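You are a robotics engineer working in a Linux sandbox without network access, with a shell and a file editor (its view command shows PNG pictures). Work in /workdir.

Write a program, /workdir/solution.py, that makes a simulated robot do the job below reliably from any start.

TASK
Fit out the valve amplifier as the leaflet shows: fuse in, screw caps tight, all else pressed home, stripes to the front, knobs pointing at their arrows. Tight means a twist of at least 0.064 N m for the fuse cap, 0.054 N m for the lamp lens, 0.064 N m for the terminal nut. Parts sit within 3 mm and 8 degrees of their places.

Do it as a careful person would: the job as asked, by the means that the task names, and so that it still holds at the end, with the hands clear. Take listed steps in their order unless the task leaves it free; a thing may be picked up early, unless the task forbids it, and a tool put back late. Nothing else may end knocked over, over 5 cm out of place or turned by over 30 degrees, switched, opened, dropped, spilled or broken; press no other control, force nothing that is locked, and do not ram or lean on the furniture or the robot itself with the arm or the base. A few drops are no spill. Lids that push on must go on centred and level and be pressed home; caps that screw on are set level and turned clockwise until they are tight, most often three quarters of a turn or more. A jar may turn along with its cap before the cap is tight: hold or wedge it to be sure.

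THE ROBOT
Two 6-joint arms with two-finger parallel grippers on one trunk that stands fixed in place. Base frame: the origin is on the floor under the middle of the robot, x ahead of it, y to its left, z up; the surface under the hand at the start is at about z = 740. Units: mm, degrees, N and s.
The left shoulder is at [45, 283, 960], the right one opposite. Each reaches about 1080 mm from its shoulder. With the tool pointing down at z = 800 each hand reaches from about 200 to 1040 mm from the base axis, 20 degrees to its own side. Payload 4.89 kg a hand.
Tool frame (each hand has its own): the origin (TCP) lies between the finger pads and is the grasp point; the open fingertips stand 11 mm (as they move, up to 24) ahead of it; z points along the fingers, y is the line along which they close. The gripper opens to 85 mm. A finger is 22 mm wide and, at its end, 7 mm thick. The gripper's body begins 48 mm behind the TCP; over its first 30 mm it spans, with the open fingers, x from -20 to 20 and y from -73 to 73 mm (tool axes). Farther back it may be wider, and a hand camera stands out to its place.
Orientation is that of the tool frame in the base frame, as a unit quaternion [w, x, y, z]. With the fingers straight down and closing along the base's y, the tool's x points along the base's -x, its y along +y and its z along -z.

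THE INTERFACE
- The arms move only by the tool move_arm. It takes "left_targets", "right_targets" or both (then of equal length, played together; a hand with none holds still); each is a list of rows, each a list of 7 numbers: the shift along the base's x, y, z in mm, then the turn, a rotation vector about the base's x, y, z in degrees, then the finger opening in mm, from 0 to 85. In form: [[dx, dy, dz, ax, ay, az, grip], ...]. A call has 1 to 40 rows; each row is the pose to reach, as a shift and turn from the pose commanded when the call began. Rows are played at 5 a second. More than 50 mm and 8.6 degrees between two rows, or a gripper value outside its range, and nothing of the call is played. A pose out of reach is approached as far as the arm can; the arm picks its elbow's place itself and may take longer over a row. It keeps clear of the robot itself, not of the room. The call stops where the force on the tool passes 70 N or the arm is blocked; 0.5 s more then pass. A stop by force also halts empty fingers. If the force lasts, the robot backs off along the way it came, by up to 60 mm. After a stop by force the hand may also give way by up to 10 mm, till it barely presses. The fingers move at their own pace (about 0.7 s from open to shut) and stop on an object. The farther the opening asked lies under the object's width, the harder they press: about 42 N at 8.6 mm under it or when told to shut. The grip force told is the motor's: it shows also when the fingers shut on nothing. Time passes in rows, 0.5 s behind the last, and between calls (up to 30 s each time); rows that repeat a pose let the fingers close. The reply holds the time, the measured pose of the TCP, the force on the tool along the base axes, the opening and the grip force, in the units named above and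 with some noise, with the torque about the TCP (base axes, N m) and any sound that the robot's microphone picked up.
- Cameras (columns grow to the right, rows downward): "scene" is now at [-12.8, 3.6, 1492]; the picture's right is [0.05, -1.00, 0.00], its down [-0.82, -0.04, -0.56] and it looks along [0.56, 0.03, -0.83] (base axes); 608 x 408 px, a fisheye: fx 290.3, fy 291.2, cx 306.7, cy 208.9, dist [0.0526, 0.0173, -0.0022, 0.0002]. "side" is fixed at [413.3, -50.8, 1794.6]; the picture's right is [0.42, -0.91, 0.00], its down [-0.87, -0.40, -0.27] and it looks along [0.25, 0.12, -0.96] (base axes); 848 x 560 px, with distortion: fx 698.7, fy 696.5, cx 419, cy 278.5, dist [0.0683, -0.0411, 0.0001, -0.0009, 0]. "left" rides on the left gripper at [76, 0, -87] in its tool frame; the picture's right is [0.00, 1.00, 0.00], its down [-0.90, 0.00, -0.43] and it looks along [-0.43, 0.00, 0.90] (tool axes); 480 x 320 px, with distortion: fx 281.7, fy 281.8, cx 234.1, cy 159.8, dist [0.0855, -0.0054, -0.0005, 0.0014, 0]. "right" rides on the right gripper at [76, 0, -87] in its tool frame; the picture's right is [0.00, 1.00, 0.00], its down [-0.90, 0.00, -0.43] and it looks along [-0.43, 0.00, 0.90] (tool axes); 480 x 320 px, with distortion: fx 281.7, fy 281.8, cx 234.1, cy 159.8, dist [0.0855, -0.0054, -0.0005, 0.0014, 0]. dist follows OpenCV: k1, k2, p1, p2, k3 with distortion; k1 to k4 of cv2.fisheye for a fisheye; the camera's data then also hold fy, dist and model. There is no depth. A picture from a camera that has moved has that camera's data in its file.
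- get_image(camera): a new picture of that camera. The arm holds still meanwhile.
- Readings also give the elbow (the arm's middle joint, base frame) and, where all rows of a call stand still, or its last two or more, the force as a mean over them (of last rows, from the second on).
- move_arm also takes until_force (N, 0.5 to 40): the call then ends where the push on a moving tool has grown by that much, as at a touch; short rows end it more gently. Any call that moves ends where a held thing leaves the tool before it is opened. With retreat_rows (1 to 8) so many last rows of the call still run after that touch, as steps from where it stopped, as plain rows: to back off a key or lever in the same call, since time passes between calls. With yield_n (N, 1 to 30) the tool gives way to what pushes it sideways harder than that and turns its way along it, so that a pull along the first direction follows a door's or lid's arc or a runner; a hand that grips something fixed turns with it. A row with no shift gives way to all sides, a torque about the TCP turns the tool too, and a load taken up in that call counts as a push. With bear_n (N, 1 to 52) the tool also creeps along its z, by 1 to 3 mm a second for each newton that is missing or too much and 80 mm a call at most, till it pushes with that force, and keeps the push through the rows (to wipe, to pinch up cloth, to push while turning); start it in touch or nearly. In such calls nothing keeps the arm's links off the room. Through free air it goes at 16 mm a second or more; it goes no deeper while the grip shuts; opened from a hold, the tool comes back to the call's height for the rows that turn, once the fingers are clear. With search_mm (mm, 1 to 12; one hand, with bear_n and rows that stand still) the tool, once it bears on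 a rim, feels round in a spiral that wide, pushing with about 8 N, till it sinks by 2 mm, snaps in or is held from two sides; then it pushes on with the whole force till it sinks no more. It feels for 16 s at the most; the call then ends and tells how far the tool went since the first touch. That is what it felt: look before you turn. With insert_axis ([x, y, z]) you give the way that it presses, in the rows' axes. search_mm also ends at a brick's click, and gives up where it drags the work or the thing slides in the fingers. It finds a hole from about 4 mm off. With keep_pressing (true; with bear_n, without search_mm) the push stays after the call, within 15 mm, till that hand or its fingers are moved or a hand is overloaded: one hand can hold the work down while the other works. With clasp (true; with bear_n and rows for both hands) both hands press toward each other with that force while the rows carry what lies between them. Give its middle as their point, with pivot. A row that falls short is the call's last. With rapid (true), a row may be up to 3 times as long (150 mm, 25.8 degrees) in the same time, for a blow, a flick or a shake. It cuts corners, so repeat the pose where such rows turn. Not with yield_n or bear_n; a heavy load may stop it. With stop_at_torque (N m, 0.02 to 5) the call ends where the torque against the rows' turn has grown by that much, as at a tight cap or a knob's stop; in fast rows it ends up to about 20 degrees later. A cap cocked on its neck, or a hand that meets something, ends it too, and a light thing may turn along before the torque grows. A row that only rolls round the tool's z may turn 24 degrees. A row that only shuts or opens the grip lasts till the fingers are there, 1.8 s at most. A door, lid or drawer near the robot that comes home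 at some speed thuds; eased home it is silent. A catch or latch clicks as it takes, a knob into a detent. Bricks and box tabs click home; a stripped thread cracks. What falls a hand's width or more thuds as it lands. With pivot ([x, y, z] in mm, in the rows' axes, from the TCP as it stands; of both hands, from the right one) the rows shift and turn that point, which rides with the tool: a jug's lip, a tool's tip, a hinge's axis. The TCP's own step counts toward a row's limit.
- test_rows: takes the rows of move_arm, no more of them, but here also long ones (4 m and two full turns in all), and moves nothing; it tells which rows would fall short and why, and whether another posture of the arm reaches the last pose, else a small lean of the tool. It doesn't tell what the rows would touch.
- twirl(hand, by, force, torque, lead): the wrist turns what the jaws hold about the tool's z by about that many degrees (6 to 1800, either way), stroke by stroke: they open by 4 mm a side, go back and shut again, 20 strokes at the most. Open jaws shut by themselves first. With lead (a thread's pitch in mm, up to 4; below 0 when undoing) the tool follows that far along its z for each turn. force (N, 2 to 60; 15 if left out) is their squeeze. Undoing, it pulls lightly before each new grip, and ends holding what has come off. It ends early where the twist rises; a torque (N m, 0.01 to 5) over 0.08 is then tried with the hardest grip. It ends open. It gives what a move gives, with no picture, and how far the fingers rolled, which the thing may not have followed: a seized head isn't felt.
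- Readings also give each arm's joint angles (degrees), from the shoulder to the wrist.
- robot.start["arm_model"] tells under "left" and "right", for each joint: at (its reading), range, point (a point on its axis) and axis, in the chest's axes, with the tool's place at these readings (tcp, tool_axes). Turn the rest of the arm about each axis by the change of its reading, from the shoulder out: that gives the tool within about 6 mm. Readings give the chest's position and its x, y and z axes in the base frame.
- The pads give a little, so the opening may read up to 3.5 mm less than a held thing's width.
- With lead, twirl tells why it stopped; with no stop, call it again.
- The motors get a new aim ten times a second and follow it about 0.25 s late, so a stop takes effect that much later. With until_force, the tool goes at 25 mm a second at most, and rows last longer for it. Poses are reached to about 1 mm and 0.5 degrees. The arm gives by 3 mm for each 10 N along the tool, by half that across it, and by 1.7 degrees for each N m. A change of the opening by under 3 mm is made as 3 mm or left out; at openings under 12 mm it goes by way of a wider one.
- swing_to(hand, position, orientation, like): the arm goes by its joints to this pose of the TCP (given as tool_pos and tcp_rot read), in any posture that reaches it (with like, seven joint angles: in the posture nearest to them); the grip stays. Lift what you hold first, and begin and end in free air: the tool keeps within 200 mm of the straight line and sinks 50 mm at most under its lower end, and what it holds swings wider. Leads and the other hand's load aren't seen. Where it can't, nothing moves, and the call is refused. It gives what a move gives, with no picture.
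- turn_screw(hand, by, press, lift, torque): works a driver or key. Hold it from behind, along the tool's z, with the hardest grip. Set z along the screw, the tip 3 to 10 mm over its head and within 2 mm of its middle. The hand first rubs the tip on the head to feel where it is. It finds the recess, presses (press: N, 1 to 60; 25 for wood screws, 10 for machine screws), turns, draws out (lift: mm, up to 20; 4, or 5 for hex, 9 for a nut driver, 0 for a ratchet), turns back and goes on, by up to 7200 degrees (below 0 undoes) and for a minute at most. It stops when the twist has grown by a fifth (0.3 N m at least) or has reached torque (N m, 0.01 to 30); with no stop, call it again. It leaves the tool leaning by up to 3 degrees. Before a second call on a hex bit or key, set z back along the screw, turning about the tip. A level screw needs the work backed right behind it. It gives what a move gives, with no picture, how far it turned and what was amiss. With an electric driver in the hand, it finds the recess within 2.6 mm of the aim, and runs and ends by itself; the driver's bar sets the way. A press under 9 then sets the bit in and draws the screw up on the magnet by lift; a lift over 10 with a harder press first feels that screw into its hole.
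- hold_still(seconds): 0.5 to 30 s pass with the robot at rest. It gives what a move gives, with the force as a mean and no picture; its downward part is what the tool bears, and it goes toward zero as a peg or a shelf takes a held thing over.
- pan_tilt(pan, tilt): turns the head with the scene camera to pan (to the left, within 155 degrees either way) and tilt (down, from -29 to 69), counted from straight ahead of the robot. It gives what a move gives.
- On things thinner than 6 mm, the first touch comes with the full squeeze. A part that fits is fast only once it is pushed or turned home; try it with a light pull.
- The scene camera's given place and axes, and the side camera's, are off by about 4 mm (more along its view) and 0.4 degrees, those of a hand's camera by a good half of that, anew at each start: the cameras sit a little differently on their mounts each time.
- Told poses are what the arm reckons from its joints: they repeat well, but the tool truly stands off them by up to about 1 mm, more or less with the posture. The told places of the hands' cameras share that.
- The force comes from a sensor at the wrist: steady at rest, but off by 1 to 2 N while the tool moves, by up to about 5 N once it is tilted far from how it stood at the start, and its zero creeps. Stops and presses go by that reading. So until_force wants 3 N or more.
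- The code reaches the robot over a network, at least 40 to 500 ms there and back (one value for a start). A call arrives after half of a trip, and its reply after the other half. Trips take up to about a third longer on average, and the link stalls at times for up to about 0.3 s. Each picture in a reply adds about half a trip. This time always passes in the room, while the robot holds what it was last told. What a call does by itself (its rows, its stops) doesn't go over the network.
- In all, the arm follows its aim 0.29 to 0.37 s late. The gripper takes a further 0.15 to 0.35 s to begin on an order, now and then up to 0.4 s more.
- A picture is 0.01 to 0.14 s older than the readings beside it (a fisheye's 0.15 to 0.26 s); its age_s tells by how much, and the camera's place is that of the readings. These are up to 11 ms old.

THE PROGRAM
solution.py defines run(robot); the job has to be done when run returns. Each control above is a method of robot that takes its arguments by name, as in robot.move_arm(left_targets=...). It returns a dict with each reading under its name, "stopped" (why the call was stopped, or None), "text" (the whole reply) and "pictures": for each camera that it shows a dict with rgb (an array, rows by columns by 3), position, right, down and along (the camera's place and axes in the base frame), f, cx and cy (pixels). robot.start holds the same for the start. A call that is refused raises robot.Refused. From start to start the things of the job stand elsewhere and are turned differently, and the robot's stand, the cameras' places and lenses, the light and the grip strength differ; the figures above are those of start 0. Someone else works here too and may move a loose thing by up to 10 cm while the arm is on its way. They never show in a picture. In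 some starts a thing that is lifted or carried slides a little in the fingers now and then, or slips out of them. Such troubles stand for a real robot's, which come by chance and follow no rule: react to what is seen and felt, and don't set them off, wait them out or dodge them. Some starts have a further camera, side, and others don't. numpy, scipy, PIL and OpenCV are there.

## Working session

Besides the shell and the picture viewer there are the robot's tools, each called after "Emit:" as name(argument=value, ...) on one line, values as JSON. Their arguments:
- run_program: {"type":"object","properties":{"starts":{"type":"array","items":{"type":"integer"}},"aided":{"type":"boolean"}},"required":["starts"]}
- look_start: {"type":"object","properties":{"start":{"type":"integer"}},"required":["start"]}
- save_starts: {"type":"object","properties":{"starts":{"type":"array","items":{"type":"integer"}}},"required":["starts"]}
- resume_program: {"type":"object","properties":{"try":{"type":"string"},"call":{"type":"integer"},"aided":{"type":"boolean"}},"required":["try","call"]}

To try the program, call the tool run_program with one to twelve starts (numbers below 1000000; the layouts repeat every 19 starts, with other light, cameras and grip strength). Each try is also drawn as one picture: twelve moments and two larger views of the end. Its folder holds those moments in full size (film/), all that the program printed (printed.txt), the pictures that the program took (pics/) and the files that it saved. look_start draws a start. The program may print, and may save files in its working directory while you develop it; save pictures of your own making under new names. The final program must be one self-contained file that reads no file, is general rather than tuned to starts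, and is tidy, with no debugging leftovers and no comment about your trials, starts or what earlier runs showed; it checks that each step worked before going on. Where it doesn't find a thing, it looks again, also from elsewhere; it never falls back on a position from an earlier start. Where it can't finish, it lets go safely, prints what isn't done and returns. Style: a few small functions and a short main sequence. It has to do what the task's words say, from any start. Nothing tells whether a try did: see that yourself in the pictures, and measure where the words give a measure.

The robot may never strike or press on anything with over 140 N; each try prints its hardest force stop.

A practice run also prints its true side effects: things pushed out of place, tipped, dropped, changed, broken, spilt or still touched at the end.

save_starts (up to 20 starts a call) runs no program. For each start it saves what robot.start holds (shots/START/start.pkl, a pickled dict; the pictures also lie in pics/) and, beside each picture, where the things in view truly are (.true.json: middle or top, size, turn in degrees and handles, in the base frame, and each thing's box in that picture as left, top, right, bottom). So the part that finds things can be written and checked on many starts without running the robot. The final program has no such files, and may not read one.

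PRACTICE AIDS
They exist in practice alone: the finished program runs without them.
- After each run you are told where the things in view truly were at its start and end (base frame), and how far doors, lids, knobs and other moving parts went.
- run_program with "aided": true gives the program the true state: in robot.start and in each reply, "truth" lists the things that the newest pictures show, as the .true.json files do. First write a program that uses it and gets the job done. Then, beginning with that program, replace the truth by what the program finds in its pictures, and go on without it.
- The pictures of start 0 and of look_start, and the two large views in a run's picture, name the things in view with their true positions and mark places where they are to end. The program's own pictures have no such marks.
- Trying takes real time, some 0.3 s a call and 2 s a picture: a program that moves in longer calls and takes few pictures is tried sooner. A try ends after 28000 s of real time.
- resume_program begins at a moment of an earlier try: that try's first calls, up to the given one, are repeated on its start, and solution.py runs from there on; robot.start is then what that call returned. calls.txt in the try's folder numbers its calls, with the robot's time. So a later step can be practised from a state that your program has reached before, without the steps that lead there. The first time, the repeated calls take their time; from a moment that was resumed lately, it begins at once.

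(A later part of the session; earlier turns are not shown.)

```bash
cd /workdir/dev; cat e_parts.py f_bench.py
```

```text
# ---------------------------------------------------------------- the parts

@dataclass(eq=False)
class Kind:
    """A sort of part. Its own frame stands in the middle of its bottom, with x toward its mark."""
    name: str
    profile: list       # (radius, height) from below
    tint: tuple         # logarithms of red over green and of blue over green; None for glass
    holds: tuple        # heights at which the fingertips may take it, best first
    pins: float = 0     # how far its pins stand out below
    mark: tuple = ()    # the ends of its stripe or pointer, as (radius, height)
    period: float = 0   # the turn after which it fits its seat again; 0 if any turn will do
    lead: float = 0     # the pitch of its thread
    flats: float = 0    # the angle between its flats, if it has any

    @property
    def radius(self):
        return max(r for r, _ in self.profile)

    @property
    def height(self):
        return self.profile[-1][1]


GREY = (0.03, -0.06)
FUSE = Kind("fuse", [(3.1, 0), (3.1, 32)], None, (22,))
FUSE_CAP = Kind("fuse cap", [(9.1, 0), (9.1, 25.5)], GREY, (10,), lead=1.5)
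LENS = Kind("lamp lens", [(8.8, 0), (8.8, 9), (7.3, 13.5), (4, 16.5), (1, 17.5)], (0.49, -1.35), (3,), lead=1.25)
BLACK_NUT = Kind("black nut", [(7.6, 0), (7.6, 16)], GREY, (4,), lead=1.0)
RED_NUT = Kind("red nut", [(7.6, 0), (7.6, 16)], (0.8, -0.07), (4,), lead=1.0)
KNOB = Kind("knob", [(11, 0), (11, 16)], GREY, (4,), mark=((4, 16.5), (10, 16.5)), period=360, flats=30)
CAPACITOR = Kind("capacitor", [(13.4, 0), (13.4, 54)], (-0.33, 0.38), (25, 36), 11, ((13.5, 4), (13.5, 40)), 360)
CAN = Kind("screening can", [(15, 0), (15, 56), (13.3, 58)], GREY, (30, 40))
DRIVER = Kind("driver valve", [(10, 0), (10, 40), (7, 47), (3, 50)], None, (22,), 10, period=90)
RECTIFIER = Kind("rectifier", [(16.5, 0), (16, 72), (12, 81), (5, 86)], None, (45, 56), 14, ((17, 3), (17, 17)), 360)
OUTPUT = Kind("output valve", [(16.7, 0), (16.7, 26), (21.3, 65), (20, 76), (13, 92), (11, 103), (4, 108)],
              None, (52,), 14, ((17, 3), (17, 21)), 360)
RACK_STOCK = [(FUSE, -105, 34, 4), (DRIVER, -105, -34, SHELF), (DRIVER, -35, -34, SHELF), (RECTIFIER, 35, -34, SHELF),
              (OUTPUT, 105, -34, SHELF), (OUTPUT, 105, 34, SHELF)]


@dataclass(eq=False)
class Seat:
    """Where a part belongs on the chassis, as the leaflet shows it."""
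    kind: Kind
    at: tuple           # of the part's bottom, when it is home
    entry: float        # how far above home it first meets the seat
    slack: float        # how near to home it comes under a light push once it has entered
    turns: float = 0    # of its thread
    facing: float = -90

    @property
    def snaps(self):
        return not self.turns and self.kind is not FUSE

    @property
    def hover(self):
        return self.entry + 16

    def place(self, chassis, like=None):
        """The pose of the part at home; of all that will do, the one that is turned most like the given pose."""
        home, period = chassis @ upright(self.at, self.facing), self.kind.period
        turn = 0 if like is None else wrap(bearing(like[:3, 0]) - bearing(home[:3, 0]))
        return home @ upright(0, period * round(turn / period) if period else turn)


SEATS = [Seat(FUSE, (-128, -62, 52), 20, 9), Seat(FUSE_CAP, (-128, -62, 62), 22, 5, 1.8), Seat(LENS, (-87, -62, 54), 7, 4.7, 2),
         Seat(BLACK_NUT, (128, -62, 54), 14, 8, 6), Seat(RED_NUT, (87, -62, 54), 14, 8, 6),
         *(Seat(KNOB, (x, -62, 52), 12, 7, facing=90) for x in (-42, 0, 42)),
         *(Seat(CAPACITOR, (x, 58, DECK), 11, 8) for x in (-48, 48)),
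         *(Seat(DRIVER, (x, -3, DECK), 10, 7.5) for x in (-29, 29)),
         *(Seat(CAN, (x, -3, DECK), 50, 4.2) for x in (-29, 29)),
         Seat(RECTIFIER, (0, 58, DECK), 14, 9), *(Seat(OUTPUT, (x, -3, DECK), 14, 9) for x in (-88, 88))]


def lying_pose(kind, middle, toward):
    """The pose of a part that lies with its middle there and its top toward that bearing."""
    return upright(middle, toward) @ pose((-kind.height / 2, 0, 0), (0, 90, 0))


@dataclass(eq=False)
class Part:
    kind: Kind
    place: np.ndarray
    keyed: bool = False     # whether its turn about its own axis is known
    score: float = 0.0      # how well it stood out in the survey
    quality: float = 0.0    # how well its outline showed when it was last fitted

    @property
    def lies(self):
        return abs(self.place[2, 2]) < 0.7

    @property
    def middle(self):
        return carry(self.place, UP * self.kind.height / 2)

    @property
    def top(self):
        return self.middle[2] + (self.kind.radius if self.lies else self.kind.height / 2)

    @property
    def lift(self):
        """How far it has to be lifted to be clear of what it rests on or in."""
        return 14 + (0 if self.lies else 16 if self.kind is FUSE else self.kind.pins)

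    def solids(self):
        kind = self.kind
        drums = [drum(kind.radius, 0, kind.height)] + [drum(0.5 * kind.radius, -kind.pins, 0)] * (kind.pins > 0)
        return [d.moved(self.place) for d in drums]

    def flipped(self):
        return self.place @ pose(UP * self.kind.height, (180, 0, 0))

    def best_of(self, views):
        return sorted((v for v in views if v.shows(self.middle)), key=lambda v: np.linalg.norm(v.eye - self.middle))[:6]

    def matches(self, other):
        return self.kind is other.kind and np.linalg.norm(self.middle - other.middle) < 15

    def refit(self, views, reach, solids=()):
        """Correct the pose by the views; returns the number of outline points that were in sight."""
        def outline(eye):
            rows = lathe_outline(self.kind.profile, eye)
            return rows[carry(self.place, rows[:, :3])[:, 2] > floor]

        floor = TABLE + SHELF if self.kind is FUSE and abs(self.middle[2] - TABLE - SHELF) < 2 else 0
        moves = SLIDING * [[1], [1], [80 / self.kind.height]] if self.lies else SLIDING[:2]
        self.place, self.quality, seen = fit(views, outline, self.place, moves, reach, solids)
        return seen

    def has_tint(self, views, solids=()):
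        kind = self.kind
        if kind.tint is None:
            return True
        inside = carry(self.place, [0.3 * kind.radius * spoke(a) + UP * kind.height * z
                                    for a in (0, 120, 240) for z in np.linspace(0.2, 0.8, 5)])
        seen = np.vstack([v.sample(v.project(inside)[None])[0][v.shows(inside, v.in_front(solids, self.middle))] for v in views])
        if not len(seen):
            return False
        red, green, blue = np.log(np.median(seen, 0) + 8)
        misses = np.outer(np.linspace(1, 2, 11), kind.tint) - (red - green, blue - green)
        return np.linalg.norm(misses, axis=1).min() < 0.16 + 0.3 * np.hypot(*kind.tint)

    def mark_in(self, view, solids=()):
        """How plainly the view shows the stripe or pointer, and by how much it stands off the part's x."""
        radius, height = np.linspace(*self.kind.mark, 8).T[..., None, None]
        angles = np.arange(-180.0, 180)
        lanes = [carry(self.place, radius * spoke(angles) + side * spoke(angles + 90) + UP * height) for side in (-3, 0, 3)]
        left, mid, right = (np.log(view.sample(view.project(lane)).min(-1).clip(0) + 12) for lane in lanes)
        outward = UP if np.ptp(height) == 0 else spoke(angles)
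        facing = (unit(view.eye - lanes[1]) * (outward @ self.place[:3, :3].T)).sum(-1)
        shown = view.shows(lanes[1], view.in_front(solids, lanes[1].mean((0, 1)))) & (facing > 0.2)
        score = ((mid - np.maximum(left, right)) * shown).sum(0) / np.maximum(shown.sum(0), 4)
        offsets = wrap(angles - angles[score.argmax()])
        weights = (score - 0.4 * score.max()).clip(1e-9) * (np.abs(offsets) < 30)
        return score.max(), angles[score.argmax()] + np.average(offsets, weights=weights)

    def end_shade(self, views, solids=()):
        """How bright the bottom's face looks against its surroundings, as a logarithm; None if unseen."""
        face = carry(self.place, [r * self.kind.radius * spoke(a) for r in (0.2, 0.45) for a in range(0, 360, 45)])
        around = self.middle + 1.2 * self.kind.height * spoke(np.arange(0, 360, 10))
        shades = [np.log(np.median(v.sample(v.project(face)[None])) / np.median(v.sample(v.project(around)[None])) + 0.05)
                  for v in views if unit(v.eye - face[0]) @ self.place[:3, 2] < -0.3
                  and v.shows(face, v.in_front(solids, face[0])).mean() > 0.8]
        return np.mean(shades) if shades else None


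def flat_outline(kind, lies):
    """The level above its floor at which a part shows best from above, and its outline there."""
    if not lies:
        radius, level = max(((r, z) for r, z in kind.profile if r > 0.85 * kind.radius), key=lambda corner: corner[1])
        return level, arc(0, radius, np.arange(0, 360, 7.5))
    half, radius = kind.height / 2, kind.radius
    flanks = [line((-half, y * radius, 0), (half, y * radius, 0), 16) for y in (-1, -1, -0.7, -0.35, 0, 0.35, 0.7, 1, 1)]
    ends = [line((x * half, -radius, 0), (x * half, radius, 0), 9) for x in (-1.3, -1.15, -1, -1, 1, 1, 1.15, 1.3)]
    return radius, np.vstack(flanks + ends)


def spot_parts(views, kinds, floor, spread, allowed, solids):
    """Whatever may be one of these kinds of part, standing or lying at the level floor where allowed."""
    grid, fields, parts = level_grid(*spread, floor, 1.3), {}, []
    allowed = allowed(grid)
    for kind, lies in product(kinds, (False, True)):
        level, rows = flat_outline(kind, lies)
        step = round(level / 4) * 4
        if step not in fields:
            fields[step] = edge_field(views, grid + UP * step, solids)
        yaws = np.arange(0, 180, 300 / kind.height) if lies else [0]
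        for place, score in sightings(fields[step], grid, rows, yaws, 16, allowed):
            part = Part(kind, lying_pose(kind, place[:3, 3] + UP * level, bearing(place[:3, 0])) if lies else place, score=score)
            near = part.best_of(views)
            if score > 0.25 and len(near) > 1 and part.has_tint(near, solids) and part.refit(near, 4, solids) > 20:
                parts.append(part)
    return parts


# ---------------------------------------------------------------- the bench

SURVEY_ROWS = [[(440, y, 1010, 0, 0) for y in (437, 312, 187, 62)],
               [(630, y, 1010, 0, 0) for y in (62, 187, 312, 437)],
               [(850, 350, 1010, -90, 0), (830, 110, 1010, -100, 0), (850, 150, 1010, 80, 0)]]
SCAN_ROW = [(610, y, 1110, 0, 25) for y in range(50, 800, 100)]
CRUISE = 940.0
DECK_LOOKS = [(130, -25, 0), (90, 0, 0), (0, 0, 50), (0, 20, -50), (-90, 0, 0), (-130, -25, 0)]


class Clutter:
    """Whatever else stands on the bench, as columns under the points that a scan found."""
    PITCH, LOW, SHAPE = 7.0, np.array([200, -950, TABLE]), np.array([150, 272, 60])

    def __init__(self, points):
        cells = self.cells(points)
        self.tops = np.full(self.SHAPE[:2], -1)
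        np.maximum.at(self.tops, tuple(cells[:2]), cells[2])
        self.tops[[0, -1]] = self.tops[:, [0, -1]] = -1
        self.tops[0, 0] = 0
        self.room = distance_transform_edt(np.arange(self.SHAPE[2]) > self.tops[..., None], self.PITCH).astype(np.float32)

    def cells(self, points):
        return tuple(np.moveaxis(((points - self.LOW) / self.PITCH).round().astype(int).clip(0, self.SHAPE - 1), -1, 0))

    def distance(self, points):
        return self.room[self.cells(points)]


class Bench:
    """What is known of the things on the bench, and how the hands get about among them."""

    def __init__(self, robot):
        self.arms = [Arm(robot, "left"), Arm(robot, "right")]
        self.active = None
        self.chassis = self.rack = self.area = None
        self.cloud = np.zeros((0, 3))
        self.clutter = Clutter(self.cloud)
        self.loose = []         # the parts that wait
        self.fitted = []        # the seats that are done
        self.first_views, self.first_parts = [], []
        self.doubts = []        # sightings that did not bear a closer look

    def fixtures(self):
        known = [(self.chassis, CHASSIS), (self.rack, [RACK])]
        return [solid.moved(place) for place, solids in known if place is not None for solid in solids]

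    def solids(self, without=None):
        parts = self.loose + [Part(seat.kind, seat.place(self.chassis)) for seat in self.fitted]
        return self.fixtures() + [solid for part in parts if part is not without for solid in part.solids()]

    def room(self, arm, stances, gap, solids, load=(), enough=12.0, leeway=0.0):
        """How far the hand, its wrist and its load stay from everything, for each stance; below 0 if out of reach."""
        room = np.where(arm.leeway(stances) > leeway, enough, -99.0)
        if room.max(initial=0) > 0:
            tools, balls = tool_pose(stances[room > 0]), np.vstack([hand_balls(round(gap)), *load])
            points = np.concatenate([carry(tools, balls[:, :3]), arm.links(tools)[0]], 1)
            radii = np.r_[balls[:, 3], 60, 60, 65]
            free = np.minimum(points[..., 2] - TABLE, self.clutter.distance(points)) - radii
            room[room > 0] = np.minimum(free, clearance(solids + TRUNK, points, radii, enough)).min(1)
        return room

    def route(self, arm, goal):
        """The corners of the lowest free way to the goal."""
        start, goal, solids = arm.stance, arm.unwound(goal), self.solids()
        load = [solid.moved(inverse(arm.tool) @ pose(-sag * UP)).balls()
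                for solid in (arm.load.solids() if arm.load else ()) for sag in (0, 12)]
        leeway = min(0, arm.leeway(start), arm.leeway(goal)) - 4

        def room(a, b):
            return self.room(arm, between(a, b, 10, 5), arm.gap, solids, load, leeway=leeway).min()

        need = [np.clip(room(end, end) - 3, -50, 1) for end in (start, goal)]
        lowest = min(start[2], goal[2])
        if (lowest > CRUISE or np.linalg.norm((goal - start)[:2]) < 60) and room(start, goal) > 9:
            return [goal]
        for by_hub, height in product((False, True), np.arange(lowest if load else max(lowest, CRUISE), 1130, 15)):
            up, over = (arm.within_reach(raised(end, max(height - end[2], 0))) for end in (start, goal))
            hub = np.r_[520, 150 * arm.sign, 1050, (up[3] + over[3]) / 2, 0]
            cruise = [up, hub, over] if by_hub else [up, over]
            if all(room(a, b) > 9 for a, b in zip(cruise, cruise[1:])) and room(start, up) > need[0] and room(over, goal) > need[1]:
                return cruise + [goal]
        raise Trouble(f"no free way for the {arm.side} arm")

    def travel(self, arm, goal, grip=None):
        """Take the arm to the goal, with the other one out of its way."""
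        if self.active not in (None, arm):
            self.park(self.active)
        self.active = arm
        if grip is not None and grip < arm.grip:
            arm.set_grip(grip)
        for corner in self.route(arm, goal):
            if np.abs(corner - arm.stance).max() > 1.5:
                arm.glide(corner)
        if grip is not None and grip > arm.grip:
            arm.set_grip(grip)

    def park(self, arm):
        self.active = arm
        self.travel(arm, arm.mirrored(PARKED))
        self.active = None

    def look_from(self, arm, stance):
        self.travel(arm, arm.within_reach(stance), 85)
        return arm.look()

    def look_at(self, point, toward, distance, without=None):
        """A picture of the point, from as near to that direction and distance as a hand can get."""
        solids, options = self.solids(without), []
        heading, lean, away = np.array(list(product(range(-180, 180, 15), range(-30, 31, 15), distance + np.arange(0, 160, 50)))).T
        stances = np.c_[np.zeros((len(away), 3)), heading, lean]
        cameras = tool_pose(stances) @ MOUNT
        back = -cameras[:, :3, :3] @ unit(np.array([0, -0.08, 1]))
        stances[:, :3] = point + back * away[:, None] - cameras[:, :3, 3]
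        sight = point + back[:, None] * np.arange(15, distance, 6)[:, None]
        hidden = (np.minimum(clearance(solids, sight), self.clutter.distance(sight)).min(1) / -8 + 1).clip(0, 2)
        cost = np.degrees(np.arccos((back @ unit(toward)).clip(-1, 1))) + 0.15 * away + 0.1 * np.abs(lean) + 30 * hidden
        for arm in self.arms:
            room = self.room(arm, stances, 85, self.solids(), enough=15)
            total = cost + arm.strain(stances) + 12 * (arm is not self.active) + 1000 * (room < 14)
            options.append((total.min(), arm, stances[total.argmin()]))
        total, arm, stance = min(options, key=lambda option: option[0])
        if total > 1000:
            raise Trouble("no hand gets a look there")
        return self.look_from(arm, stance)

    def survey(self):
        """Look over the whole bench, and find the chassis, the rack and the parts that are still to go in."""
        first = self.area is None
        rows = SURVEY_ROWS + [SCAN_ROW] * first
        for arm in self.arms:
            self.park(arm)
        halves = [[[self.look_from(arm, arm.mirrored(s)) for s in row] for row in rows] for arm in self.arms]
        rows = [sorted(left + right, key=lambda view: view.eye[1]) for left, right in zip(*halves)]
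        views = rows[0] + rows[1] + rows[2]
        chassis = find_plate(views, DECK_MARKS)
        rack = None if chassis is None else find_plate(views, RACK_MARKS, [s.moved(chassis) for s in CHASSIS])
        if rack is None:
            raise Trouble("the chassis or the rack is not to be seen")
        self.chassis = chassis
        self.put_rack(rack)
        if first:
            self.loose = [Part(kind, rack @ upright(at, 180), keyed=True) for kind, *at in RACK_STOCK]
            self.sift(scan([rows[0], rows[1], rows[3]]))
            for arm in reversed(self.arms):
                self.set_up_camera(arm)
            self.sift(scan([rows[0], rows[1], rows[3]]))
            self.put_rack(fit(views, lambda eye: RACK_MARKS, rack, PLATE_MOVES, 4, self.fixtures()[:-1])[0])
        self.take_stock(views)
        self.sift(self.cloud)
        if first:
            corners = [solid.corners() for solid in self.solids()]
            self.area = Delaunay(np.vstack(corners)[:, :2])
            self.first_views, self.first_parts = views, [replace(part) for part in self.loose]

    def put_rack(self, rack):
        """Take note of the rack's pose. What stands in it goes along, and the other loose parts are forgotten."""
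        self.loose = [replace(part, place=rack @ inverse(self.rack) @ part.place) for part in self.loose
                      if not part.lies and RACK.moved(self.rack).distance(part.place[:3, 3]) < 2
                      and sum(map(part.matches, self.doubts)) < 2]
        self.rack = rack

    def sift(self, cloud):
        """Strike the points of known things from a scan, which leaves the clutter."""
        if len(cloud):
            self.cloud = cloud[clearance(self.solids(), cloud * [1, 1, 0] + UP * (TABLE + 10)) > 14]
        self.clutter = Clutter(self.cloud)

    def set_up_camera(self, arm):
        middle, views = self.chassis[:3, 3], []
        for turn, lean, aside in DECK_LOOKS:
            heading = bearing(middle - arm.shoulder) + turn * arm.sign
            place = middle + aside * self.chassis[:3, 0] - (3 * lean + 20) * spoke(heading)
            stances = np.array([arm.within_reach(np.r_[place[:2], z, heading, lean]) for z in range(930, 1050, 20)])
            views.append(self.look_from(arm, stances[(self.room(arm, stances, 85, self.solids()) > 11).argmax()]))
        self.chassis = calibrate(views, self.chassis)

    def take_stock(self, views):
        """Find the parts that are still missing: on the table, or else on the rack or the chassis."""
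        wanted = Counter(seat.kind for seat in SEATS if seat not in self.fitted) - Counter(part.kind for part in self.loose)
        slabs = self.fixtures()[0], self.fixtures()[-1]
        floors = [(TABLE, BENCH, lambda grid: clearance(slabs, grid + UP) > 5)]
        for slab in slabs[::-1][:2 if self.first_views else 1]:
            corners = slab.corners()
            floors.append((corners[:, 2].max(), (corners.min(0), corners.max(0)), lambda grid, s=slab: s.distance(grid) < 1))
        for floor, spread, allowed in floors:
            solids = self.solids()
            found = spot_parts(views, list(+wanted), floor, spread, allowed, [s for s in solids if s.corners()[:, 2].max() > floor + 3])
            for merit, part in sorted(((self.merit(part, views), part) for part in found), key=lambda pair: -pair[0]):
                free = clearance(self.solids(), part.middle[None])[0] > 0.6 * part.kind.radius
                if wanted[part.kind] > 0 and free and merit > 0.06:
                    wanted[part.kind] -= 1
                    self.loose.append(part)

    def merit(self, part, views):
        """How far a sighting is to be trusted."""
        top = np.r_[part.middle[:2], part.top]
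        sights = [top + np.outer(np.arange(35, 400, 5), unit(view.eye - top)) for view in part.best_of(views)]
        screened = np.mean([self.clutter.distance(sight).min() < 4 for sight in sights])
        side, chassis_side = carry(inverse(self.rack), [part.middle, self.chassis[:3, 3]])[:, 1]
        beyond_rack = side * np.sign(chassis_side) < -100
        unusual = part.lies != (part.kind in (CAN, CAPACITOR)) and part.kind is not FUSE_CAP
        doubts = sum(map(part.matches, self.doubts))
        merit = part.quality * part.score * 0.5 ** (beyond_rack + unusual + 1.5 * doubts) * (1 - screened)
        if merit > 0.06 and self.is_stranger(part):
            merit *= 0.4 * (part.kind.tint is not None)
        return merit

    def is_stranger(self, part):
        """Whether the sighting is of something that was there from the first, and was not one of the parts."""
        if not self.first_views or any(map(part.matches, self.first_parts)):
            return False
        then = replace(part)
        then.refit(part.best_of(self.first_views), 2)
        return then.quality > 0.7 * part.quality
```

```bash
cd /workdir/dev; cat g_plan.py h_skills.py i_main.py
```

```text
# ---------------------------------------------------------------- planning

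STROKE = (-55, -28, 28, 55)     # the turns through which the hand sweeps when it screws something on


@dataclass
class Move:
    """Take the part with this stance, and bring it to the target pose."""
    arm: Arm
    pick: np.ndarray
    width: float
    opening: float
    target: np.ndarray
    cost: float


def grasps(part):
    """Rows of stance, width and cost for all the ways in which the fingers may hold the part where it is."""
    kind, ways = part.kind, []
    if part.lies:
        top, length = bearing(part.place[:3, 2]), kind.height + kind.pins
        for share, turn, lean in product((0.5, 0.62, 0.38, 0.75), (0, 180), (0, 15, 25, 35, 45, 55, -15, -25, -35, -45, -55)):
            ways.append((share * kind.height, top + turn, lean, 2 * kind.radius, 8 * abs(share - 0.55)))
        for turn, lean in product((90, -90), (0, 15, -15, 30, -30)) if length < 72 else ():
            ways.append((length / 2 - kind.pins, top + turn, lean, length, 4))
    else:
        leans = (0, 2, -2, 4, -4) if kind.lead else (0, 8, -8, 20, -20)
        for hold, turn, lean in product(kind.holds, np.arange(kind.flats / 2, 360, kind.flats or 15), leans):
            cost = 3 * kind.holds.index(hold) + 3 * (lean != 0) + abs(lean) / (2 if kind.lead else 8)
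            ways.append((hold, bearing(part.place[:3, 0]) + turn, lean, 2 * kind.radius, cost))
    along, heading, lean, width, cost = np.array(ways, float).T
    corner, cosine = 11 * np.abs(np.sin(np.radians(lean))), np.cos(np.radians(lean))
    depth = np.minimum(7, (kind.radius - min(2.5, kind.radius / 2) - corner) / cosine) if part.lies else 0
    stances = np.c_[carry(part.place, np.outer(along if part.lies else along + corner, UP)), heading, lean]
    return np.c_[backed(stances, fingertip(width) - depth), width, cost]


def standoff(stance, gap, top):
    """How far the hand has to draw back for its fingertips to be well over the level top."""
    lean = np.radians(stance[..., 4])
    return (top + 12 + 11 * np.abs(np.sin(lean)) - stance[..., 2]) / np.cos(lean) + fingertip(gap)


def access(bench, arm, stances, gap, top, lift, solids, turns=()):
    """The room that the hand has at each stance, when it draws back from there, when it lifts and when it turns."""
    room = bench.room(arm, stances, gap, solids)
    ways = [backed(stances, share * standoff(stances, gap, top)) for share in (1, 0.6, 0.3)] + [raised(stances, lift)]
    for way in ways + [stances + [0, 0, 0, turn, 0] for turn in turns]:
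        room[room > 0] = np.minimum(room[room > 0], bench.room(arm, way[room > 0], gap, solids))
    return room


def crowding(room):
    return np.where(room > 1.2, 30 / room.clip(1.2, 10), np.inf)


def possible_picks(bench, arm, part, solids):
    """Rows of stance, width, cost and opening for the grasps that the arm can get at."""
    rows, picks = grasps(part), []
    for width, spare in product(np.unique(rows[:, 5]), (14, 7)):
        some, opening = rows[rows[:, 5] == width], min(max(width + spare, 15), 85)
        room = access(bench, arm, some[:, :5], opening, part.top, part.lift, solids)
        cost = some[:, 6] + crowding(room) + arm.strain(some[:, :5]) + 4 * (spare < 10) + (arm is not bench.active)
        cost += 6 * (np.abs(wrap(some[:, None, :5] - arm.tried)) < [25, 25, 25, 20, 12]).all(2).sum(1)
        picks.append(np.c_[some[:, :6], cost, np.full(len(some), opening)])
    picks = np.vstack(picks)
    return picks[np.isfinite(picks[:, 6])]


def moves_to(bench, arm, part, picks, goal, solids, seat=None):
    """The moves that bring the part to where goal is and into its posture, cheapest first."""
    kind = part.kind
    tilts = (0,) if goal.lies == part.lies else (-90, 90)
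    index, turn, tilt = np.array(list(product(range(len(picks)), range(0, 360, 15), tilts)), int).reshape(-1, 3).T
    holds = inverse(tool_pose(picks[index, :5])) @ part.place
    headings = picks[index, 3] + turn + (0 if part.lies else bearing(goal.place[:3, 0]) - bearing(part.place[:3, 0]))
    puts = np.c_[np.zeros((len(index), 3)), wrap(headings), picks[index, 4] + tilt]
    targets = tool_pose(puts) @ holds
    puts[:, :3] = goal.middle - carry(targets, UP[None] * kind.height / 2)[:, 0]
    targets[:, :3, 3] += puts[:, :3]
    cost = picks[index, 6] + np.abs(puts[:, 4]) / 20
    fits = (np.abs(targets[:, 2, 2] - goal.place[2, 2]) < 0.1) & (np.abs(puts[:, 4]) < 66)
    if seat and kind.period and part.keyed:
        fits &= np.abs(wrap(turn, kind.period)) < 1
        cost += 4 * ((holds[:, :3, 0] @ [1, 0, 0] < 0.55) & bool(kind.mark) & (not kind.flats))
    for width in np.unique(picks[:, 5]):
        some = np.flatnonzero(fits & (picks[index, 5] == width))
        _, sample, same = np.unique(puts[some].round(), axis=0, return_index=True, return_inverse=True)
        stances = puts[some[sample]]
        lift, turns = (seat.hover, STROKE * (seat.turns > 0)) if seat else (goal.lift, ())
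        room = access(bench, arm, stances, width + 9, goal.top, lift, solids, turns)
        cost[some] += (crowding(room) + arm.strain(stances))[same.ravel()]
    order = [i for i in np.argsort(cost) if fits[i] and np.isfinite(cost[i])]
    _, firsts = np.unique(np.round(bearing(targets[order, :3, 2 if goal.lies else 0]) / 45), return_index=True)
    return [Move(arm, picks[index[i], :5], *picks[index[i], [5, 7]], targets[i], cost[i]) for i in np.take(order, np.sort(firsts))]


def open_spots(bench, near, solids):
    """A few places on the table, among the known things, with much room round them."""
    spots = level_grid(*BENCH, TABLE, 15).reshape(-1, 3)
    spots = spots[bench.area.find_simplex(spots[:, :2]) >= 0]
    room = np.minimum(clearance(solids, spots + 10 * UP, enough=100), bench.clutter.distance(spots + 10 * UP))
    worth, chosen = np.where(room > 40, room - 0.1 * np.linalg.norm(spots - near, axis=1), -np.inf), []
    while len(chosen) < 6 and np.isfinite(worth.max()):
        chosen.append(spots[worth.argmax()])
        worth[np.linalg.norm(spots - chosen[-1], axis=1) < 80] = -np.inf
    return chosen


def resting_places(bench, part, seat, lies, solids):
    """Where the part may wait between two grasps: on the table, or with its pins in a hole of the rack."""
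    kind = part.kind
    if kind.pins and not lies:
        holes = RACK_HOLES if kind is CAPACITOR else [(x, y, z) for k, x, y, z in RACK_STOCK if k is kind]
        rests = [Part(kind, bench.rack @ upright(hole)) for hole in holes]
        return [rest for rest in rests if clearance(solids, rest.middle[None])[0] > kind.radius]
    spots = open_spots(bench, (part.middle + seat.place(bench.chassis)[:3, 3]) / 2, solids)
    return [Part(kind, lying_pose(kind, spot + UP * kind.radius, 0) if lies else upright(spot)) for spot in spots]


def first_move(bench, part, seat, regrasps, solids):
    """The first move of a way into the seat with so many regrasps, or None."""
    if part.lies and not regrasps:
        return None
    picks = [(arm, possible_picks(bench, arm, part, solids)) for arm in bench.arms]

    def moves(goal, seat=None):
        found = [move for arm, rows in picks if len(rows) for move in moves_to(bench, arm, part, rows, goal, solids, seat)]
        return sorted(found, key=lambda move: move.cost)[:4]

    if not regrasps:
        return next(iter(moves(Part(part.kind, seat.place(bench.chassis)), seat)), None)
    rests = resting_places(bench, part, seat, part.lies and regrasps > 1, solids)
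    for move in sorted((move for rest in rests for move in moves(rest)), key=lambda move: move.cost)[:12]:
        if first_move(bench, Part(part.kind, move.target, keyed=part.keyed and not part.lies), seat, regrasps - 1, solids):
            return move


# ---------------------------------------------------------------- looking closely

PLAIN = 0.3     # the contrast from which a stripe or pointer counts as seen


def locate(bench, part, views):
    """Correct a loose part's pose by close views."""
    solids, seen = bench.solids(part), replace(part)
    if seen.refit(views, 6, solids) < 15 or seen.quality < 0.2:
        bench.doubts.append(replace(part))
        raise Trouble(f"the {part.kind.name} is not where it was seen")
    part.place = seen.place


def read_mark(part, view, solids):
    """Turn a standing part's pose to where the view shows its mark; returns how squarely that was seen, 0 to 1."""
    if part.lies or not part.kind.mark:
        return 0
    contrast, turn = part.mark_in(view, solids)
    turned = part.place @ upright(0, turn)
    square = abs(unit((view.eye - part.middle)[:2]) @ turned[:2, 0]) * (contrast > PLAIN)
    if square > 0.8 or square > 0 and (abs(turn) > 12 or not part.keyed):
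        part.place, part.keyed = turned, True
    return square


def find_mark(bench, part):
    """Go round a standing part until its mark has been seen from straight ahead."""
    front, glimpses = bearing(np.array([300, 0, 0]) - part.middle), 0
    for angle in (0, 120, -120, 60, -60, 180, 0):
        side = part.place[:3, 0] if part.keyed else spoke(front + angle)
        if part.kind.flats:
            side = 0.4 * side * np.sign(side @ spoke(front))
        view = bench.look_at(part.middle, UP + 1.2 * side, 150, part)
        locate(bench, part, [view])
        square = read_mark(part, view, bench.solids(part))
        glimpses += square > 0
        if square > 0.8 or glimpses > 1:
            return
    bench.doubts.append(replace(part))
    raise Trouble(f"the mark of the {part.kind.name} is not to be seen")


def find_bottom(bench, part):
    """Look at both ends of a lying part: its bottom is the darker one."""
    views = [bench.look_at(part.middle, UP + side * part.place[:3, 2], 160, part) for side in (-1, 1)]
    locate(bench, part, views)
    places = part.place, part.flipped()
    shades = [Part(part.kind, place).end_shade(views, bench.solids(part)) for place in places]
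    part.place = places[np.argmin([-0.9 if shade is None else shade for shade in shades])]


def refit_chassis(bench, view, covers):
    """The chassis's pose as this very view shows it, which takes out the arm's own error."""
    covers = covers + [solid for solid in bench.solids()[1:]]
    moves = np.vstack([SLIDING, SHIFTS[2]]) * [[1], [1], [0.3], [0.4]]
    chassis, quality, seen = fit([view], lambda eye: DECK_MARKS, bench.chassis, moves, 3, covers=covers)
    if seen > 25 and quality < 0.3:
        raise Trouble("the chassis is not where it was seen")
    return chassis if seen > 25 else bench.chassis


# ---------------------------------------------------------------- handling

def pick_up(bench, part, move):
    """Take the part as planned and lift it; declines if a last look shows it to lie otherwise."""
    arm, planned = move.arm, replace(part)
    hold = inverse(tool_pose(move.pick)) @ part.place
    arm.tried = np.vstack([arm.tried, move.pick])
    bench.travel(arm, backed(move.pick, standoff(move.pick, move.opening, part.top)), move.opening)
    view = arm.look()
    locate(bench, part, [view])
    read_mark(part, view, bench.solids(part))
    if np.linalg.norm(part.middle - planned.middle) > 3 or np.linalg.norm(turn_between(planned.place, part.place)) > 8:
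        arm.tried = arm.tried[:-1]
        return False
    pick = stance_of(part.place @ inverse(hold))
    arm.glide(backed(pick, standoff(pick, move.opening, part.top)))
    if arm.feel(pick, 6, 4):
        raise Trouble(f"the fingers met something on their way to the {part.kind.name}")
    arm.set_grip(0)
    if not -4.5 < arm.gap - move.width < 3:
        arm.set_grip(move.opening)
        bench.doubts.append(replace(part))
        raise Trouble(f"the fingers did not close on the {part.kind.name}")
    hold[::2, 3] += carry(inverse(arm.tool), pick[:3])[::2]
    bench.loose.remove(part)
    arm.load, arm.hold, arm.origin = part, hold, part.place
    if arm.feel(raised(arm.stance, part.lift), 15, 4):
        raise Trouble(f"the {part.kind.name} sticks")
    return True


def lower_into(arm, place, slack, snaps=False):
    """Feel the held part down to within slack of its place, searching round where it meets a rim."""
    def has_entered():
        return arm.snapped or arm.stance[2] - goal[2] < slack or arm.is_caught()

    kind, hover = arm.load.kind, arm.stance[2]
    for turn, spread in [(0, 3), (0, 6)] + [(7, 3), (-7, 3)] * (snaps and kind.pins > 0):
        goal = arm.stance_for(place @ upright(0, turn))
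        arm.glide(raised(goal, hover - goal[2]))
        arm.snapped = False
        arm.sink(goal[2], 9 if snaps and kind.pins else 5)
        if has_entered() or arm.search(spread) and has_entered():
            if snaps and not arm.snapped:
                arm.sink(goal[2], 18, 1)
            return
        arm.rise(hover - arm.stance[2])
    raise Trouble(f"the {kind.name} does not go in")


def release(arm):
    """Open the fingers and draw them back from what they held."""
    part, arm.load = arm.load, None
    arm.set_grip(max(arm.gap + 9, 15))
    arm.glide(backed(arm.stance, standoff(arm.stance, arm.gap, part.top)), 15)


def set_down(bench, arm, place):
    """Stand or lay the held part on the table or in the rack."""
    part = arm.load
    rest = Part(part.kind, place)
    bench.travel(arm, raised(arm.stance_for(place), rest.lift))
    if rest.lift > 14:
        lower_into(arm, place, 7)
    else:
        arm.sink(arm.stance_for(place)[2] - 6, 4)
    part.place[2, 3] = place[2, 3]
    bench.loose.append(part)
    release(arm)


def screw_tight(arm, seat):
    """Turn the held part down its thread until the twist has risen."""
    part, arm.load, rolled = arm.load, None, 0
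    for _ in range(6):
        reply = arm.read(arm.robot.twirl(hand=arm.side, by=1800, force=15, torque=0.1, lead=part.kind.lead))
        arm.grip, rolled = arm.gap, rolled + abs(reply["fingers rolled"])
        tight = "torque" in (reply["stopped"] or "")
        if tight and abs(reply["fingers rolled"]) < 45:
            break
    arm.rise(standoff(arm.stance, arm.gap, part.top))
    if not tight or rolled < 0.5 * 360 * seat.turns:
        raise Trouble(f"the {part.kind.name} did not screw down")


def fingertip_over(bench, point, solids, headings=range(0, 360, 15), way=0 * UP):
    """The arm and the stance that best set the shut fingertips on the point and can go that way from there."""
    heading, lean = np.array(list(product(headings, (0, 8, -8, 16, -16, 25, -25))), float).T
    stances = np.c_[np.tile(point, (len(lean), 1)), heading, lean]
    stances[:, :3] -= (tool_pose(stances)[:, :3, 0] * 9 * np.sign(lean)[:, None])
    stances, options = backed(stances, fingertip(0)), []
    for arm in bench.arms:
        room = np.min([bench.room(arm, stances + np.r_[shift, 0, 0], 0, solids) for shift in (-2 * UP, 30 * UP, way)], 0)
        cost = crowding(room) + arm.strain(stances) + np.abs(lean) + 4 * (arm is not bench.active)
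        cost += np.abs(wrap(heading - arm.stance[3])) / 200
        options.append((cost.min(), arm, stances[cost.argmin()]))
    cost, arm, stance = min(options, key=lambda option: option[0])
    if not np.isfinite(cost):
        raise Trouble("no fingertip gets there")
    return arm, stance


def press(bench, seat, chassis, force):
    """Press on the top of what is in the seat; returns how far above home it stands."""
    top = carry(seat.place(chassis), UP * seat.kind.height)
    arm, stance = fingertip_over(bench, top, [s for s in bench.solids() if s.distance(top) > 12])
    bench.travel(arm, raised(stance, 22), 0)
    height = arm.sink(stance[2], force)
    arm.rise(22 - height)
    return height


def install(bench, arm, seat, target):
    """Bring the held part into its seat, make it fast, and feel that it is home."""
    part, kind = arm.load, seat.kind
    bench.travel(arm, raised(arm.stance_for(seat.place(bench.chassis, target)), seat.hover))
    view = arm.look()
    chassis = refit_chassis(bench, view, part.solids())
    read_mark(part, view, [])
    arm.hold = inverse(arm.tool) @ part.place
    lower_into(arm, seat.place(chassis, target), seat.slack, seat.snaps)
    if seat.turns:
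        screw_tight(arm, seat)
    else:
        release(arm)
    bench.fitted.append(seat)
    if abs(press(bench, seat, chassis, 25 if seat.snaps else 4)) > 2.5:
        bench.fitted.remove(seat)
        raise Trouble(f"the {kind.name} is not home")


def inspect(bench):
    """Look over the fitted parts, and feel for those that do not show. What is not there counts as undone."""
    middle = carry(bench.chassis, UP * DECK)
    views = [bench.look_at(middle, UP + bench.chassis[:3, :3] @ side, 230) for side in ((-0.3, -0.5, 0), (0.3, -0.5, 0), (0, 0.3, 0))]
    for seat in [seat for seat in bench.fitted if seat.kind not in (FUSE, DRIVER)]:
        part = Part(seat.kind, seat.place(bench.chassis))
        part.refit(views, 0, [solid for solid in bench.solids() if solid.distance(part.middle) > 0])
        if part.quality < 0.3 and abs(press(bench, seat, bench.chassis, 4)) > 3:
            bench.fitted.remove(seat)
            raise Trouble(f"the {seat.kind.name} is no longer in its seat")


def roll_out(bench, part):
    """Roll a hemmed-in part toward more room, under the shut fingertips."""
    solids, across = bench.solids(part), np.cross(part.place[:3, 2], UP)
    ahead = [part.middle + np.outer([20, 40, 60], way) for way in (across, -across)]
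    rooms = [np.minimum(clearance(solids, points, enough=80), bench.clutter.distance(points)).sum() for points in ahead]
    way = across if rooms[0] > rooms[1] else -across
    start = part.middle + UP * part.kind.radius - 7 * way
    arm, stance = fingertip_over(bench, start, solids, bearing(way) + np.array([0, 180]), 30 * way)
    bench.travel(arm, raised(stance, 20), 0)
    arm.sink(stance[2], 3, 1)
    arm.feel(arm.stance + np.r_[30 * way - UP, 0, 0], 12)
    arm.rise(20)
    part.place = nudged(part.place, np.r_[15 * way, 0, 0, 0])


def let_go(bench):
    """After a trouble: put back what the hand holds, and draw the hand clear."""
    arm = bench.active
    if arm is None:
        return
    with suppress(Trouble):
        arm.glide(raised(arm.stance, 20) if arm.load else backed(arm.stance, 40), 10)
    with suppress(Trouble):
        if arm.load:
            set_down(bench, arm, arm.origin)
    with suppress(Trouble):
        if arm.load:
            arm.sink(TABLE, 4, 3)
            release(arm)


# ---------------------------------------------------------------- the job

def fill(bench, seat):
    """Bring one part into this seat, by way of as few regrasps as may be."""
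    parts = [part for part in bench.loose if part.kind is seat.kind]
    if not parts:
        raise Trouble(f"no {seat.kind.name} is to be seen")
    part, fresh = min(parts, key=lambda part: (part.lies, part.middle[0])), True
    for _ in range(10):
        if part.lies and fresh:
            find_bottom(bench, part)
        elif not part.lies and part.kind.mark and not part.keyed:
            find_mark(bench, part)
        plans = ((regrasps, first_move(bench, part, seat, regrasps, bench.solids(part))) for regrasps in range(3))
        regrasps, move = next((plan for plan in plans if plan[1]), (0, None))
        fresh = True
        if move is None and part.lies:
            roll_out(bench, part)
        elif move is None:
            break
        elif not pick_up(bench, part, move):
            fresh = False
        elif regrasps:
            set_down(bench, move.arm, move.target)
        else:
            return install(bench, move.arm, seat, move.target)
    raise Trouble(f"the {seat.kind.name} cannot be brought to its seat")


def run(robot):
    bench = Bench(robot)
    for _ in range(16):
        try:
            bench.survey()
            for seat in SEATS:
                if seat not in bench.fitted:
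                    fill(bench, seat)
            inspect(bench)
            break
        except (Trouble, robot.Refused) as trouble:
            print(f"Looking again: {trouble}.")
            let_go(bench)
    for arm in bench.arms:
        with suppress(Trouble):
            bench.park(arm)
    undone = [seat.kind.name for seat in SEATS if seat not in bench.fitted]
    print("Not done: " + ", ".join(undone) if undone else "The amplifier is fitted out.")
```

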